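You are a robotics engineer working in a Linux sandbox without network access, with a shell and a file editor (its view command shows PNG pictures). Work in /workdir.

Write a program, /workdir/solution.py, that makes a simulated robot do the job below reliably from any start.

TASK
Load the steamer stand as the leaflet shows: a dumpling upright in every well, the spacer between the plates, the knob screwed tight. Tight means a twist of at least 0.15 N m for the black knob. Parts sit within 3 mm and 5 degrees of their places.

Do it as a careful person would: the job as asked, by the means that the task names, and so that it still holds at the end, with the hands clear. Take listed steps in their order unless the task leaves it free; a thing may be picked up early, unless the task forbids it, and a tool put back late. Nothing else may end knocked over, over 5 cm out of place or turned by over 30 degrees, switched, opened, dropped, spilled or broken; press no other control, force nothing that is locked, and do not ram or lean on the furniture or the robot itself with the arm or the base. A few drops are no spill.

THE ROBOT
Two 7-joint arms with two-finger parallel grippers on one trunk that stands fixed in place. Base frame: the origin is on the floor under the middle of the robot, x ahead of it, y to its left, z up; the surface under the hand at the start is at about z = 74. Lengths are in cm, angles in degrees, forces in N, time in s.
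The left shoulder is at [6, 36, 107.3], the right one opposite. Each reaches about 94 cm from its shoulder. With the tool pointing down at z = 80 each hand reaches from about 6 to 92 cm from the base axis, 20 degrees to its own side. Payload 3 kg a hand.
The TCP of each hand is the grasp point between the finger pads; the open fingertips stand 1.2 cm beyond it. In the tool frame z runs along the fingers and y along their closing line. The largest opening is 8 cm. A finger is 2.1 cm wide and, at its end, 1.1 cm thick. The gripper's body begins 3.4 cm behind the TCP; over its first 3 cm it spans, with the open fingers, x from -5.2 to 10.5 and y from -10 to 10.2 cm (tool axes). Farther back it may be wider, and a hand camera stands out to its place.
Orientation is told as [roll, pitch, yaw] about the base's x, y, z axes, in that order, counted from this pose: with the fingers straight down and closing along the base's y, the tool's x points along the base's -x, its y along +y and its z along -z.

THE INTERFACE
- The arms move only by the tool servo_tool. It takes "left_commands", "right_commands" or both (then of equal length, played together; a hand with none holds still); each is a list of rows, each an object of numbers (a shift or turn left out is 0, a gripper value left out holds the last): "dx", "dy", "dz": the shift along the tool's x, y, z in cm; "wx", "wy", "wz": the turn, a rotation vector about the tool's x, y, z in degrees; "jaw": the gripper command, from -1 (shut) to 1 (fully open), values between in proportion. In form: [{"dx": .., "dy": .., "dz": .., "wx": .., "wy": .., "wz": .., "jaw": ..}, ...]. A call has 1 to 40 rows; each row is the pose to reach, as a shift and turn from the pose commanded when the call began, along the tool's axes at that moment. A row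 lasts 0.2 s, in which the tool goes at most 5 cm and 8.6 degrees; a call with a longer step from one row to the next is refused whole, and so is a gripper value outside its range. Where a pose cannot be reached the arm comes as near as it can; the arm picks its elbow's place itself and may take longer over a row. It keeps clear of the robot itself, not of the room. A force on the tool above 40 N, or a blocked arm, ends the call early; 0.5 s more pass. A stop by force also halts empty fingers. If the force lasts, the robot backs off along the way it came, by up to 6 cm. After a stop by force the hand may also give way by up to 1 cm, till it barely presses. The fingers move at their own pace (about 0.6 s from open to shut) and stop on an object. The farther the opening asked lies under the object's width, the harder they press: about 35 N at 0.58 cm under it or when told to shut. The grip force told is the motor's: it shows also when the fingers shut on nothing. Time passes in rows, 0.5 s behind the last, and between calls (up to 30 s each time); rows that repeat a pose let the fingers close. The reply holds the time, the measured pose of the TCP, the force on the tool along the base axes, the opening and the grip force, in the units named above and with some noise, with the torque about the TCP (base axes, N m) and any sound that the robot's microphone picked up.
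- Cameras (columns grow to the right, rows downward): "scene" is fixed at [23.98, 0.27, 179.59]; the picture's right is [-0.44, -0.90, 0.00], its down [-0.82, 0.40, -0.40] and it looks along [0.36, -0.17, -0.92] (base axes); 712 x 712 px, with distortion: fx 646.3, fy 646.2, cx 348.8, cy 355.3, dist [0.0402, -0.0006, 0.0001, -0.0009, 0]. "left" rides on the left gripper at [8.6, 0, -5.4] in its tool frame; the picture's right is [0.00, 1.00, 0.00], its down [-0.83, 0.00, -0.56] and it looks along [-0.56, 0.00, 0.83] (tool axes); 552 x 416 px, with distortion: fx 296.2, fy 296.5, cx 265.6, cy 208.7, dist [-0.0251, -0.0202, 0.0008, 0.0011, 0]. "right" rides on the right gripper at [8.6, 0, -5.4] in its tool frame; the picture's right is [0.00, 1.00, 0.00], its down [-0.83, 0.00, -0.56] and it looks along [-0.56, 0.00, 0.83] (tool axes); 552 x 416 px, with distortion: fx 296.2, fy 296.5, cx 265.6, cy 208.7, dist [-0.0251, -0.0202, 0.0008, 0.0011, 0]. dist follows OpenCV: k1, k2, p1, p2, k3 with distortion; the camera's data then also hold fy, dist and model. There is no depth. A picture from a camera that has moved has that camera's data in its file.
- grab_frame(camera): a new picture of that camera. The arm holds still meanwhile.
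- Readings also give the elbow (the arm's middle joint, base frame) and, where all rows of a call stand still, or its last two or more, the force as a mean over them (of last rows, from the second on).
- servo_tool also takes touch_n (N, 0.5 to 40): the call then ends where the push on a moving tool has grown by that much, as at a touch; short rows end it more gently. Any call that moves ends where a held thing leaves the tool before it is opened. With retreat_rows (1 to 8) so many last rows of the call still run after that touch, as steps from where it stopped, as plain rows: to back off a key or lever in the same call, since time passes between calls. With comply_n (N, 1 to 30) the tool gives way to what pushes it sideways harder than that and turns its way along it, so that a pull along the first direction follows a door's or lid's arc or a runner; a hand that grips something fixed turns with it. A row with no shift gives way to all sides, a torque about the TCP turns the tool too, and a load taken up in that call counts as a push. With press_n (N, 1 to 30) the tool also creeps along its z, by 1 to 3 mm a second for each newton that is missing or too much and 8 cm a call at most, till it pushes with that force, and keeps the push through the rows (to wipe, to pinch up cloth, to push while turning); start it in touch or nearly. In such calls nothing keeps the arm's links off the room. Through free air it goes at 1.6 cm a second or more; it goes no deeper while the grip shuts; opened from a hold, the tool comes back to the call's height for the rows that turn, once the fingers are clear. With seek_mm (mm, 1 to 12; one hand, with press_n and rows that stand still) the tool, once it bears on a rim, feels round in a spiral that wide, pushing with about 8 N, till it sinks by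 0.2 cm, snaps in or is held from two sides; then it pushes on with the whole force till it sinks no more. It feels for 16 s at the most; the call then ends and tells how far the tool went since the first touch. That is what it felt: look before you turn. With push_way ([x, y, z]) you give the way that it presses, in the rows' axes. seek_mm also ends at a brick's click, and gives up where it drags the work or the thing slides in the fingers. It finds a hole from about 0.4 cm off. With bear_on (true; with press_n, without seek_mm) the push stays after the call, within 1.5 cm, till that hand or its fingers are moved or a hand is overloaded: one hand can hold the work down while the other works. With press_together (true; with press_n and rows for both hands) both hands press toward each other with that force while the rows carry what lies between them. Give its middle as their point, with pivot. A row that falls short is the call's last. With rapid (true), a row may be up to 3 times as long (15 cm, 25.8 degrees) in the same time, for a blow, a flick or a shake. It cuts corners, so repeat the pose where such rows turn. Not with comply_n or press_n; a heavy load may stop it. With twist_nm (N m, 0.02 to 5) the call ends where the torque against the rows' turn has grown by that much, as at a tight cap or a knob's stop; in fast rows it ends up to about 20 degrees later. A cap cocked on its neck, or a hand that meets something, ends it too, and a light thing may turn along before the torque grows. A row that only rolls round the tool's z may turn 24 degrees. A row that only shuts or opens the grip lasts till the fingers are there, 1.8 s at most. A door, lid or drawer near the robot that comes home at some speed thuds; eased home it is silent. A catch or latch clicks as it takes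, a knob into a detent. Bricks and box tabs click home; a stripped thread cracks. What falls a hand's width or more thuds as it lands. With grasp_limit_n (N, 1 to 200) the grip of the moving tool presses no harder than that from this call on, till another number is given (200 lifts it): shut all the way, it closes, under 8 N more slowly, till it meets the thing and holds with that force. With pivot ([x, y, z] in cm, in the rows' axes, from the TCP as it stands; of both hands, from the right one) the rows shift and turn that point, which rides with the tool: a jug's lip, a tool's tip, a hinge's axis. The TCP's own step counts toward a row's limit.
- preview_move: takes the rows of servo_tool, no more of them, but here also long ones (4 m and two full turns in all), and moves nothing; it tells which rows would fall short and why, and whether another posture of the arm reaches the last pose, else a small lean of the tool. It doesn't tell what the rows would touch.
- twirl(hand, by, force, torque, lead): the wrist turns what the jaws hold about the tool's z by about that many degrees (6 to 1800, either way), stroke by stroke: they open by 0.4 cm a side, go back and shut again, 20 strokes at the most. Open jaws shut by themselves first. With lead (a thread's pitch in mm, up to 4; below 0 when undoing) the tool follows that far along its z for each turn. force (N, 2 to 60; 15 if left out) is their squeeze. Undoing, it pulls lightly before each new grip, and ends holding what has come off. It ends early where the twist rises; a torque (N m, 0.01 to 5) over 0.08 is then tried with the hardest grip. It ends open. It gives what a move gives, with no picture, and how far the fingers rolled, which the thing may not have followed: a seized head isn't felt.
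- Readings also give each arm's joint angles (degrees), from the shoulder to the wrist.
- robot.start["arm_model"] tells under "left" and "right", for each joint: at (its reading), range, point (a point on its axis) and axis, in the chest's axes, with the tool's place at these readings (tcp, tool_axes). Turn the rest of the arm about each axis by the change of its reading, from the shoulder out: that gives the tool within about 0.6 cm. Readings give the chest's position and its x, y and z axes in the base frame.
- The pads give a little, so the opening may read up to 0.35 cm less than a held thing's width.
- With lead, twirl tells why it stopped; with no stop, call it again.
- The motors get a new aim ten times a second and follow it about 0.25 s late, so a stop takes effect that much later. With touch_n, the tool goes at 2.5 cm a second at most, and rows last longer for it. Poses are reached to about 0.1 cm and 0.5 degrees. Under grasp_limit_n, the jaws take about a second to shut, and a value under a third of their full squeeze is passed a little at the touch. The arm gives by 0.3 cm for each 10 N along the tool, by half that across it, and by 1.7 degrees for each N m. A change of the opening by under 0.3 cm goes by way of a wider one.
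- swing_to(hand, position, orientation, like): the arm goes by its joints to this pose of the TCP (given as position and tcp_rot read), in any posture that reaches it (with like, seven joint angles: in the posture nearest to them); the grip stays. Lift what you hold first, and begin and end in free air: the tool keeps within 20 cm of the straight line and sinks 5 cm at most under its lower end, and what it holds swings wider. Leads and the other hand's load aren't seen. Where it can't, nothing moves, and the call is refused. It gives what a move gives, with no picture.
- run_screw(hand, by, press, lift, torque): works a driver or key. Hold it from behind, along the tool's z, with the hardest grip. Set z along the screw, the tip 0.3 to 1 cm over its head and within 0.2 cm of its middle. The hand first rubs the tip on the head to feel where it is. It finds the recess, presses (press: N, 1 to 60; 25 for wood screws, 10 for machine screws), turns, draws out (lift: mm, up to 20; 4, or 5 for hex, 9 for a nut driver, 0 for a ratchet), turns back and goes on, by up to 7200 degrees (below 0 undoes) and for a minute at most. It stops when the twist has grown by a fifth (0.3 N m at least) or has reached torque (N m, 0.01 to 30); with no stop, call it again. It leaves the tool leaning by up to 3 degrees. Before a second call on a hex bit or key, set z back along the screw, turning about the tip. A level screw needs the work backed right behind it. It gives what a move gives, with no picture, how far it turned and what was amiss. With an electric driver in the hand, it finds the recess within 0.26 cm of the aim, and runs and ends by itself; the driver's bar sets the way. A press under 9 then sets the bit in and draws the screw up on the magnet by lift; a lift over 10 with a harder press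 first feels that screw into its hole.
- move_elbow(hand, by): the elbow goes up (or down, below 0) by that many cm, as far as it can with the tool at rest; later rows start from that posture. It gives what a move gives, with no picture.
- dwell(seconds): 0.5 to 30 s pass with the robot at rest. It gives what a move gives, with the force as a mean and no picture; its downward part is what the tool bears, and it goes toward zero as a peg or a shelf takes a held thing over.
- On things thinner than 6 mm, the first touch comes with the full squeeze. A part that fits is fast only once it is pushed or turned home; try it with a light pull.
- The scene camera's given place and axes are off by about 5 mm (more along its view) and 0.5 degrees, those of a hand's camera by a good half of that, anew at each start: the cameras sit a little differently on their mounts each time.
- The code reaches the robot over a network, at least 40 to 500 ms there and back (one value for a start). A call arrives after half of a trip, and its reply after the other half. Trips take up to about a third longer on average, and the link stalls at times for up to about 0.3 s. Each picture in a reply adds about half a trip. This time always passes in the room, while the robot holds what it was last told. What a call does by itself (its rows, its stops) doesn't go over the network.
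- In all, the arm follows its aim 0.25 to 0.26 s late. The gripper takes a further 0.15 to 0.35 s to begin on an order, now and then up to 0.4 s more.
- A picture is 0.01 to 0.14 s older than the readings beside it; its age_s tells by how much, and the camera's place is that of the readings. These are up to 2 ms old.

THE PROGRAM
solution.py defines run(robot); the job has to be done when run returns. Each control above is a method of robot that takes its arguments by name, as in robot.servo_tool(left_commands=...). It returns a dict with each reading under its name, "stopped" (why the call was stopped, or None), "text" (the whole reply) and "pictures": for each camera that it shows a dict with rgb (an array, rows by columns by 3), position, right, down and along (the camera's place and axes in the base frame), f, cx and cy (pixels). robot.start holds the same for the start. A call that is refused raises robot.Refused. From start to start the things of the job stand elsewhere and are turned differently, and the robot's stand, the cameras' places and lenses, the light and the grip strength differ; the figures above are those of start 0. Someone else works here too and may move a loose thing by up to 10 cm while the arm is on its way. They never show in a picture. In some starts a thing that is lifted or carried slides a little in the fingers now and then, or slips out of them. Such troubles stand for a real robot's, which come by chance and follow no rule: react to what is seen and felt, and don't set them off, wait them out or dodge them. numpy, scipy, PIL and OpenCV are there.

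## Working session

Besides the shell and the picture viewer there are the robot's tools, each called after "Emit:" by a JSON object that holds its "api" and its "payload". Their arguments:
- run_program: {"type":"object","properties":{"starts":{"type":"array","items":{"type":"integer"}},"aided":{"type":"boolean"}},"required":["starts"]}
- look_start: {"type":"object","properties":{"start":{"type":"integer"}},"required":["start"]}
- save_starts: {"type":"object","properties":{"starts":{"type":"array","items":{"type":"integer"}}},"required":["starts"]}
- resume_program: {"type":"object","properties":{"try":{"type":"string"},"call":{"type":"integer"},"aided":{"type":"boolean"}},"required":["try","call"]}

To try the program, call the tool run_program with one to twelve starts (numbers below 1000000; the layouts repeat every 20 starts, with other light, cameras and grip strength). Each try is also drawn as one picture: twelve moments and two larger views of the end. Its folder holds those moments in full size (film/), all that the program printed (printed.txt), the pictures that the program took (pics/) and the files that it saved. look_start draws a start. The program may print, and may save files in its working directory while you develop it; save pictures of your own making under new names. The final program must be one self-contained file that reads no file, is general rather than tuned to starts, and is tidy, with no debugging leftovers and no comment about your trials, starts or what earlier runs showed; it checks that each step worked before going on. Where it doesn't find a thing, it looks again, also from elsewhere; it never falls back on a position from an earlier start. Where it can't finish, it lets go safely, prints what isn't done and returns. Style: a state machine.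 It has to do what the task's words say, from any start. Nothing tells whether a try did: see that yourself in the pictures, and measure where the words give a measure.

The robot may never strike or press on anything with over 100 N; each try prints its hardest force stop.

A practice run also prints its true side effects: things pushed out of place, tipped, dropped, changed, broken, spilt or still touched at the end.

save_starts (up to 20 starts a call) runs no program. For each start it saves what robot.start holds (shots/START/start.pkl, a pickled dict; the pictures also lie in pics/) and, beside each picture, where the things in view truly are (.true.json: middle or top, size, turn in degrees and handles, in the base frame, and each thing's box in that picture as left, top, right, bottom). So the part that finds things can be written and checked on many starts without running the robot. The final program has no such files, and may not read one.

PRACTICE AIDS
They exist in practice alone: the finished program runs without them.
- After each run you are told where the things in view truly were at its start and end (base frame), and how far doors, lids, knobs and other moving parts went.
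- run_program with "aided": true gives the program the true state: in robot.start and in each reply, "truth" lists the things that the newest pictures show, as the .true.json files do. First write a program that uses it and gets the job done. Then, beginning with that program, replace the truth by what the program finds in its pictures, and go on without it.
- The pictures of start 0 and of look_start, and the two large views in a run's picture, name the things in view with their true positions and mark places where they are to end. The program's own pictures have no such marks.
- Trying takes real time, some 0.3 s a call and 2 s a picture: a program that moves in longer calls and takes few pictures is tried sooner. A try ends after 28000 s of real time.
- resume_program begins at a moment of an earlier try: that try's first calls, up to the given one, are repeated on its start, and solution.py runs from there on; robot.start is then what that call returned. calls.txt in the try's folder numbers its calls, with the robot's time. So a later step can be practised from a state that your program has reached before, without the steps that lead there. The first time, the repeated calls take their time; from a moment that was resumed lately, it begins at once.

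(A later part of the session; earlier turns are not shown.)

```bash
cd /workdir; grep -H "SLID\|MOVED\|EXC\|short\|GONE\|BLOCKED" runs/*/log.txt | cut -c5-300; grep -H "jaw 0.0" runs/*/log.txt | awk '{print $1,$NF,$(NF-1),$(NF-2)}' | awk '$3>20' | sort -u -k1,1
```

```text
/016_start1/log.txt:SLID dumpling [0, 0, 83] [0.02 0.16 5.59] 0 0 {'name': 'rice dumpling', 'centre': [53.8, -21.6, 76.9], 'size': [3.8, 3.6, 3.9], 'yaw': -136.0, 'tilt': 0, 'foot_top_z': [75.0, 78.9]} 2.11
/016_start1/log.txt:MOVED plate [58. 29.  0.] [61.5 33.3  0. ]
/016_start1/log.txt:MOVED plate [61.5 33.3  0. ] [63.9 36.4  0. ]
/016_start12/log.txt:SLID dumpling [0, 0, 83] [-1.41 -0.17  5.34] 0 0 {'name': 'rice dumpling', 'centre': [55.2, -33.0, 76.9], 'size': [3.8, 3.6, 3.9], 'yaw': -15.0, 'tilt': 0, 'foot_top_z': [75.0, 78.9]} 3.12
/016_start12/log.txt:SLID spacer [0, 0, 83] [-0.04  0.09  5.81] 0 0 {'name': 'brass spacer', 'centre': [77.2, -14.0, 76.1], 'size': [2.2, 2.1, 2.2], 'yaw': -83.0, 'tilt': 0, 'foot_top_z': [75.0, 77.2]} 2.15
/016_start12/log.txt:SLID plate [0, 0, 92] [ 0.12  0.28 14.18] 0 0 {'name': 'steamer plate', 'centre': [57.7, 29.4, 76.8], 'size': [16.0, 16.0, 3.6], 'yaw': -90.0, 'tilt': 0, 'foot_top_z': [75.0, 78.6]} 0.01
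/016_start13/log.txt:MOVED dumpling [ 50.  -28.5   0. ] [ 54.4 -24.    0. ]
/016_start13/log.txt:MOVED dumpling [ 54.4 -24.    0. ] [ 55.8 -22.5   0. ]
/016_start4/log.txt:  97.2 r go [ 87.7 -14.1  83. ] p [87.75, -14.19, 94.08] r [0.2, -12.3, -0.2] F [0.4, -0.5, 0.7] T [-0.01, -0.01, -0.05] op 4.02 0.0 ['right hand out of reach, approached as far as the arm can: row 1 (row 1: the arm is stretched; short by 3.9 cm and 1.0 degrees)']
/016_start4/log.txt: 104.1 r go [ 87.7 -14.1  77.2] p [87.24, -14.41, 79.23] r [-0.3, -12.1, 0.3] F [1.4, 0.4, -0.1] T [0.01, -0.01, 0.03] op 4.02 0.1 ['right hand out of reach, approached as far as the arm can: row 11 (row 11: the arm is stretched; short by 0.8 cm and 0.0 degrees)']
/016_start4/log.txt: 105.1 r shift [ 0.37  0.25 -1.62] p [87.24, -14.27, 78.87] r [-0.2, -12.3, 0.3] F [-0.6, 0.1, 0.4] T [0.03, -0.01, -0.01] op 4.02 0.0 ['right hand out of reach, approached as far as the arm can: row 1 (row 1: the arm is stretched; short by 1.4 cm and 0.0 degrees)']
/016_start4/log.txt: 106.2 r shift [ 0.37  0.14 -1.34] p [87.22, -14.27, 78.68] r [-0.3, -12.4, 0.3] F [0.1, -0.3, -0.2] T [0.05, 0.04, -0.02] op 4.02 0.0 ['right hand out of reach, approached as far as the arm can: row 1 (row 1: the arm is stretched; short by 1.1 cm and 0.0 degrees)']
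/016_start4/log.txt:SLID spacer [0, 0, 83] [ 1.19 -0.12  4.06] 0 0 {'name': 'brass spacer', 'centre': [87.7, -14.1, 76.1], 'size': [2.2, 2.1, 2.2], 'yaw': -90.0, 'tilt': 0, 'foot_top_z': [75.0, 77.2]} 0.0
/016_start4/log.txt: 113.0 r go [ 87.58 -14.15  96.  ] p [87.59, -14.14, 94.77] r [0.0, -12.0, 0.3] F [-0.4, 0.1, -0.6] T [-0.02, -0.02, 0.0] op 6.01 0.0 ['right hand out of reach, approached as far as the arm can: row 4 (row 4: the arm is stretched; short by 1.1 cm and 0.0 degrees)']
/016_start6/log.txt:MOVED dumpling [ 55.2 -27.3   0. ] [ 59.8 -29.9   0. ]
/016_start6/log.txt:MOVED dumpling [ 59.8 -29.9   0. ] [ 62.  -31.2   0. ]
/016_start6/log.txt:SLID dumpling [0, 0, 92] [ 0.04 -0.07  0.04] 0 3 {'name': 'rice dumpling', 'centre': [66.3, -26.4, 91.5], 'size': [3.8, 3.6, 3.9], 'yaw': 33.0, 'tilt': 3, 'foot_top_z': [89.4, 93.5]} 3.48
/016_start6/log.txt:SLID dumpling [0, 0, 92] [-0.04 -0.01  0.02] 3 6 {'name': 'rice dumpling', 'centre': [66.3, -26.3, 91.4], 'size': [3.8, 3.6, 3.9], 'yaw': 34.0, 'tilt': 6, 'foot_top_z': [89.2, 93.6]} 3.48
/016_start7/log.txt:MOVED dumpling [ 55.  -18.5   0. ] [ 59.8 -21.9   0. ]
/016_start9/log.txt:MOVED plate [58. 39.  0.] [63.1 47.5  0. ]
runs/016_start0/log.txt: [] 35.1 1.94
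runs/016_start1/log.txt: [] 21.3 2.15
runs/016_start12/log.txt: [] 39.0 1.96
runs/016_start13/log.txt: [] 20.4 2.05
runs/016_start14/log.txt: [] 24.2 1.94
runs/016_start2/log.txt: [] 27.9 1.97
runs/016_start4/log.txt: [] 23.1 0.0
runs/016_start5/log.txt: [] 30.6 1.94
runs/016_start6/log.txt: [] 31.4 1.93
runs/016_start7/log.txt: [] 30.1 1.97
runs/016_start8/log.txt: [] 22.0 2.08
runs/016_start9/log.txt: [] 32.7 1.95
```

```bash
cd /workdir; ls; ls dev runs; cat dev/lib2.py
```

```text
dev
pics
runs
shots
solution.py
start0
dev:
a.png
b.png
ba0.py
c.png
cols.py
corr3_left.npy
data.py
geo.py
lib0.py
lib1.py
lib2.py
mont.py
prof.py
proto1.py
proto2.py
show.py
t_cap.py
t_data.py
t_knob.py

runs:
002_start3
003_start10
004_start3
005_start3
006_start3
007_start3
008_start3
009_start3
010_start3
011_start3
012_start3
015_start0
015_start1
015_start11
015_start13
015_start14
015_start2
015_start4
015_start5
015_start6
015_start7
015_start8
015_start9
016_start0
016_start1
016_start12
016_start13
016_start14
016_start2
016_start4
016_start5
016_start6
016_start7
016_start8
016_start9
import numpy as np, cv2, pickle, time
from scipy.spatial.transform import Rotation as Rot
R0=np.diag([-1.,1,-1]); up=np.array([0,0,1.]); flat=np.array([1,1,0.])
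def rpy(r,p,y): return Rot.from_euler('xyz',[r,p,y],degrees=True).as_matrix()@R0
def att(yaw,tilt=0): return rpy(0,tilt,yaw)
def az(a): return np.array([np.cos(np.radians(a)),np.sin(np.radians(a)),0])
KEYS=['dx','dy','dz','wx','wy','wz']
class Arm:
    def __init__(s,bot,h):
        s.b=bot; s.h=h
        r=bot.last[h+'_tcp_rot']; s.tilt=r[1]; s.yaw=r[2]
    @property
    def p(s): return np.array(s.b.last[s.h+'_position'])
    @property
    def R(s): return rpy(*s.b.last[s.h+'_tcp_rot'])
    def get(s,k): return s.b.last[s.h+'_'+k]
    def log(s,tag):
        l=s.b.last; extra=[x for x in l['text'].split('\n') if not x.startswith(('t:','left_','right_','chest','left joints','right joints','stops so'))]
        print('%6.1f'%l['t'],s.h[0],tag,'p',s.get('position'),'r',s.get('tcp_rot'),'F',s.get('contact_force'),'T',s.get('torque'),'op',s.get('opening'),s.get('finger_force'),extra)
    def play(s,path,jaw=None,**kw):
        p0,R0=s.p,s.R; rows=[]
        for q,Q in path:
            r=dict(zip(KEYS,map(float,np.r_[R0.T@(q-p0),Rot.from_matrix(R0.T@Q).as_rotvec(degrees=True)])))
            if jaw is not None: r['jaw']=jaw/4-1
            rows.append(r)
        return s.b.upd(s.b.r.servo_tool(**{s.h+'_commands':rows},**kw))
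    def go(s,p=None,yaw=None,tilt=None,step=4.,hold=0,tag='go',**kw):
        p0=s.p; p=p0 if p is None else np.array(p,float); yaw=s.yaw if yaw is None else yaw; tilt=s.tilt if tilt is None else tilt
        n=int(max(1,np.ceil(np.linalg.norm(p-p0)/step),np.ceil(np.hypot(yaw-s.yaw,tilt-s.tilt)/7)))
        path=[(p0+(p-p0)*i/n,att(s.yaw+(yaw-s.yaw)*i/n,s.tilt+(tilt-s.tilt)*i/n)) for i in list(range(1,n+1))+[n]*hold]
        per=40 if abs(yaw-s.yaw)<100 else 22
        s.yaw,s.tilt=yaw,tilt
        for k in range(0,len(path),per):
            rep=s.play(path[k:k+per],**kw)
            if rep['stopped']: break
        s.log(tag+' %s'%np.round(p,2)); return rep
    def shift(s,d,step=2.,**kw):
        d=np.array(d,float); n=int(np.ceil(np.linalg.norm(d)/step))
        rep=s.play([(s.p+d*i/n,s.R) for i in range(1,n+1)],**kw); s.log('shift %s'%np.round(d,2)); return rep
    def settle(s,p,tol=0.05,n=4):
        p=np.array(p,float)
        for i in range(n):
            e=p-s.p
            if np.linalg.norm(e[:2])<tol: break
            s.shift(e*0.8)
    def jaw(s,w,**kw):
        s.b.upd(s.b.r.servo_tool(**{s.h+'_commands':[{'jaw':w/4-1}]*1},**kw)); s.log('jaw %.1f'%w)
class Bot:
    def __init__(s,robot):
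        s.r=robot; s.last=dict(robot.start); s.shots=[]
        if 'left_position' not in s.last: s.last.update(robot.dwell(seconds=0.5))
        s.L=Arm(s,'left'); s.Rr=Arm(s,'right')
    def upd(s,rep):
        s.last.update(rep); return rep
    def shot(s,c,name=''):
        rep=s.r.grab_frame(camera=c); s.last['truth']=rep.get('truth')
        s.shots.append((name,c,dict(rep,state={k:v for k,v in s.last.items() if k not in('pictures','arm_model')})))
        return rep['pictures'][c]
    def save(s): pickle.dump(s.shots,open('shots.pkl','wb'))
    def things(s,name): return [t for t in s.last['truth'] or [] if name in t['name'] and 'leaflet' not in t['name']]
    def pos(s,name): return np.array(s.things(name)[0]['centre'])*flat
    def tell(s,name):
        for t in s.things(name): print('      TRUE',t['name'],t['centre'],'yaw',t['yaw'],'tilt',t['tilt'],t['foot_top_z'])
    def look(s,target,dist,R):
        return np.array(target)-dist*(R@[-0.5625,0,0.8268])-R@[8.62,0,-5.41]
def run(robot):
    b=Bot(robot)
    try: job(b,b.L,b.Rr)
    finally: b.save()
```

```bash
cd /workdir; cat dev/geo.py dev/ba0.py dev/show.py dev/data.py dev/cols.py; cat dev/t_data.py
```

```text
import numpy as np, cv2, pickle
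from scipy.spatial.transform import Rotation as Rot
from scipy.optimize import least_squares
from scipy import ndimage as ndi
def cam(p,corr=np.zeros(6)):
    R=np.c_[p['right'],p['down'],p['along']]; u,_,vt=np.linalg.svd(R); R=u@vt
    return p['position']+R@corr[:3], R@Rot.from_rotvec(corr[3:]).as_matrix()
def proj(p,X,corr=np.zeros(6)):
    c,R=cam(p,corr); q=(np.atleast_2d(X)-c)@R; x,y=q[:,0]/q[:,2],q[:,1]/q[:,2]
    k1,k2,p1,p2,_=p['dist']; r2=x*x+y*y; g=1+k1*r2+k2*r2*r2
    return np.c_[(x*g+2*p1*x*y+p2*(r2+2*x*x))*p['f']+p['cx'],(y*g+p1*(r2+2*y*y)+2*p2*x*y)*p['fy']+p['cy']]
def ortho(p,c,z,half=9,res=0.025,corr=np.zeros(6)):
    a=np.arange(-half,half,res); X,Y=np.meshgrid(a,a)
    uv=proj(p,np.c_[X.ravel()+c[0],Y.ravel()+c[1],np.full(X.size,z)],corr).astype(np.float32)
    return cv2.remap(p['rgb'],uv[:,0].reshape(X.shape),uv[:,1].reshape(X.shape),cv2.INTER_CUBIC)
from geo import *
S=pickle.load(open('../runs/005_start3/shots.pkl','rb'))
P=[r['pictures'][c] for n,c,r in S][:10]
def holes(g):
    out=[]
    for k in range(3):
        a=np.radians(60+120*k); e=np.array([np.cos(a),np.sin(a)]); n=np.array([-e[1],e[0]])
        out+=[g[0]*e,g[1]*e+g[2]*n,g[1]*e-g[2]*n]
    return np.array(out)
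def model(x):
    h=holes(x[10:13]); a=x[9]; R=np.array([[np.cos(a),-np.sin(a)],[np.sin(a),np.cos(a)]])
    return np.c_[h@R.T+x[6:8],np.full(9,x[8])]
x=np.r_[np.zeros(6),53.05,24,76.3,0,6.2,5.3,0.5]
obs=[]
for p in P:
    g=cv2.cvtColor(p['rgb'],cv2.COLOR_RGB2GRAY).astype(np.float32)
    bh=cv2.morphologyEx(g,cv2.MORPH_BLACKHAT,cv2.getStructuringElement(cv2.MORPH_ELLIPSE,(11,11)))
    rel=bh/(g+bh+5)
    lab,n=ndi.label(rel>0.3)
    cs=[]
    for i,sl in enumerate(ndi.find_objects(lab)):
        m=lab==i+1
        if 3<m.sum()<90:
            m=ndi.binary_dilation(m); w=np.clip(rel-0.1,0,1)*m; yy,xx=np.nonzero(m); cs.append([(xx*w[m]).sum()/w.sum(),(yy*w[m]).sum()/w.sum()])
    cs=np.array(cs); uv=proj(p,model(x))
    best=min(((np.minimum(np.linalg.norm((uv+[a,b])[:,None]-cs,axis=2).min(1),4).sum(),a,b) for a in range(-12,13) for b in range(-12,13)))
    d=np.linalg.norm((uv+best[1:])[:,None]-cs,axis=2); ok=d.min(1)<4
    print(best,ok.sum()); obs.append((np.nonzero(ok)[0],cs[d.argmin(1)][ok]))
def res(x): return np.concatenate([(proj(p,model(x),x[:6])[i]-o).ravel() for p,(i,o) in zip(P,obs)])
r=least_squares(res,x,loss='soft_l1',f_scale=0.3); x=r.x
print(x.round(3),np.degrees(x[[3,4,5,9]]),r.fun.std())
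print(np.sqrt(np.diag(np.linalg.inv(r.jac.T@r.jac)))*r.fun.std())
for p,(i,o) in zip(P,obs): e=proj(p,model(x),x[:6])[i]-o; print(e.mean(0).round(2),e.std(0).round(2))
np.save('corr3_left.npy',x[:6])
from mont import mont
ims=[]
for k,z in ((1,76.3),(9,76.3),(1,78.6),(0,78.6)):
    half=9 if z<77 else 2.25
    im=ortho(P[k],x[6:8],z,half,half/360,x[:6])[:,:,::-1].copy()
    s=360/half
    for rr in ((8,) if z<77 else (0.45,0.95)): cv2.circle(im,(360,360),int(rr*s),(0,255,0),1)
    if z<77:
        for q in range(3): a=np.radians(120*q); cv2.circle(im,(int(360+4.6*s*np.cos(a)),int(360+4.6*s*np.sin(a))),int(2.8*s),(0,255,0),1)
    ims.append(im)
mont(ims,2,'a.png')
import sys,pickle
from mont import *
def load(run): return pickle.load(open('/workdir/runs/%s/shots.pkl'%run,'rb'))
def show(S,idx,cols=4,out='a.png',scale=1.0):
    mont([S[i][2]['pictures'][S[i][1]]['rgb'][:,:,::-1] for i in idx],cols,out,scale,labels=['%d %s %s'%(i,S[i][0],S[i][1]) for i in idx])
if __name__=='__main__':
    S=load(sys.argv[1])
    if len(sys.argv)==2: print([(i,s[0],s[1][0]) for i,s in enumerate(S)])
    else: show(S,eval(sys.argv[2]),int(sys.argv[3]) if len(sys.argv)>3 else 3)
import pickle, json, numpy as np, os
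def start(i):
    s=pickle.load(open('/workdir/shots/%d/start.pkl'%i,'rb')); T=[]
    for k in [i]+[k for k in range(i%20,60,20) if k!=i]:
      for c in ('scene','left','right'):
        j=json.load(open('/workdir/shots/%d/pics/000_%s.true.json'%(k,c)))
        for t in j['things']:
            if 'centre' in t and not any(t['name']==q['name'] and np.linalg.norm(np.subtract(t['centre'],q['centre']))<2 for q in T): T.append(t)
    return s,T
from data import *; from geo import *
import collections
acc=collections.defaultdict(list); boards=[]; noise=[]
for i in range(60):
    s,T=start(i)
    B=[t for t in T if 'board' in t['name']]
    if not B: print('skip',i); continue
    B=B[0]['centre']
    for c in ('left','right'):
        p=s['pictures'][c]; L=np.log(cv2.GaussianBlur(p['rgb'].astype(np.float32),(0,0),1.0)+4)
        F=np.dstack([L[...,0]-L[...,1],L[...,1]-L[...,2],L.mean(2)])
        def samp(P):
            uv=proj(p,np.array(P)); ok=(uv[:,0]>2)&(uv[:,0]<549)&(uv[:,1]>2)&(uv[:,1]<295)
            uv=uv[ok].round().astype(int); return F[uv[:,1],uv[:,0]]
        g=np.array([[B[0]+x,B[1]+y,75] for x in np.arange(-16,17,1) for y in np.arange(-41,42,1)])
        free=np.ones(len(g),bool)
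        for t in T:
            if 'size' in t and t['size'][0]<20 and 'leaf' not in t['name']: free&=np.linalg.norm(g[:,:2]-t['centre'][:2],axis=1)>t['size'][0]/2+2
        leaf=(g[:,0]-B[0]<5)&(g[:,1]-B[1]<-10)
        b=samp(g[free&~leaf])
        if len(b)<50: continue
        m=np.median(b,0); boards.append(m)
        acc['board']+=list(b[::20]-m)
        acc['leaf']+=list(samp(g[free&(g[:,0]-B[0]<2)&(g[:,0]-B[0]>-13)&(g[:,1]-B[1]<-14)&(g[:,1]-B[1]>-37)])[::5]-m)
        acc['table']+=list(samp([[B[0]+19,B[1]+y,74] for y in range(15,40,5)]+[[B[0]-20,B[1]+y,74] for y in range(-30,30,5)])-m)
        for t in T:
            k=t['name'].split()[-1]; C=np.array(t['centre'])
            ring=lambda r,z,n=8:[[C[0]+r*np.cos(a),C[1]+r*np.sin(a),z] for a in np.arange(n)*2*np.pi/n]
            if k=='plate': acc[k]+=list(samp(ring(7,76.3)+ring(4,76.3))-m)
            if k=='stand': acc[k]+=list(samp(ring(4.5,75.3))-m)
            if k=='dumpling': acc[k]+=list(samp(ring(0.9,76.6,4))-m)
            if k=='knob': acc[k]+=list(samp(ring(0.6,77.2))-m)
            if k=='spacer': acc[k]+=list(samp(ring(0.45,76.3))-m)
print('board abs',np.percentile(boards,[0,5,50,95,100],axis=0).round(2).T.tolist())
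for k,v in acc.items(): print(k,len(v),np.percentile(v,[1,10,50,90,99],axis=0).round(2).T.tolist())
im=np.full((800,800,3),255,np.uint8)
col=dict(board=(30,60,140),leaf=(0,160,0),table=(80,160,220),plate=(255,0,0),stand=(255,160,0),dumpling=(255,0,255),knob=(0,0,0),spacer=(0,0,255))
for k,v in acc.items():
    for q in v: cv2.circle(im,(int(500+q[0]*400),int(550-q[1]*400)),1,col[k],-1)
cv2.imwrite('a.png',im)
import sys
def job(b,L,R):
    sys.stdout=open('log.txt','w')
    try: job2(b,L,R)
    except Exception as e: print('EXC',repr(e))
    sys.stdout.flush(); sys.stdout=sys.__stdout__
def job2(b,L,R):
    HL,HR=[60,26,113],[60,-26,113]
    R.go(HR,0,10); L.go(HL,0,10)
    W={}
    def note(c,n):
        b.shot(c,n)
        for k in ('stand','knob','spacer'):
            if b.things(k): W[k]=b.pos(k)
    note('right','survey'); ds=[np.array(t['centre'])*flat for t in b.things('dumpling')]
    note('left','survey'); ps=sorted([np.array(t['centre'])*flat for t in b.things('plate')],key=lambda p:p[0])
    L.go([38,42,103],0,0)
    def carry(A,name,P,h,op,lim,yaw,tilt):
        def near(p): return min(b.things(name),key=lambda t:np.linalg.norm(np.array(t['centre'])-p))
        A.go(A.p*flat+up*max(A.p[2],94))
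        A.go(P+up*94,yaw,tilt,jaw=op)
        for k in range(3):
            A.go(P+up*83); b.shot(A.h,name+' above')
            if not b.things(name): print('GONE',name); return
            Q=np.array(near(P+up*76)['centre'])*flat
            if np.linalg.norm(Q-P)<0.3: break
            print('MOVED',name,P,Q); P=Q
        if A.go(P+up*(75+h),step=1.5,touch_n=6)['stopped']: A.go(P+up*94); print('BLOCKED'); return
        A.settle(P+up*(75+h),0.08,2)
        A.jaw(0,grasp_limit_n=lim); b.shot(A.h,name+' grip')
        def rel():
            t=near(A.p); return A.R.T@(np.array(t['centre'])-A.p),t['tilt']
        r0,t0=rel(); print('HELD',name,r0.round(2),t0)
        sg=1 if A is R else -1
        for q in ([0,0,83],[0,0,92],[-8,sg*8,92],[0,0,92],[-8,sg*8,92],[0,0,92],[0,0,83]):
            A.go(P+q,step=2.5); r,t=rel()
            if np.linalg.norm(r-r0)>0.17 or abs(t-t0)>1.5:
                print('SLID',name,q,(r-r0).round(2),t0,t,near(A.p),A.get('opening')); b.shot(A.h,name+' slid'); r0,t0=r,t
                if np.linalg.norm(r)>4: A.jaw(6); A.go(A.p*flat+up*96); b.shot(A.h,name+' lost'); b.tell(name); return
        b.shot(A.h,name+' held')
        A.go(P+up*(77+h)); A.shift(-up*2.5,0.25,touch_n=2); A.jaw(op); A.go(A.p*flat+up*94)
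    ds.sort(key=lambda d:-np.linalg.norm(d-W['stand']))
    carry(R,'dumpling',ds[0],2.5,6,6,0,-10)
    carry(R,'dumpling',ds[1],2.5,6,6,70,15)
    carry(R,'dumpling',ds[2],2.4,6,6,40,0)
    carry(R,'spacer',W['spacer'],2.2,4,20,0,-12 if W['spacer'][0]>77 else 0)
    R.go([38,-44,103],0,0)
    carry(L,'plate',ps[0],2.9,4,200,0,0)
    carry(L,'knob',W['knob'],1.9,5.2,200,80,0) if W['knob'][0]<82 else 0
```

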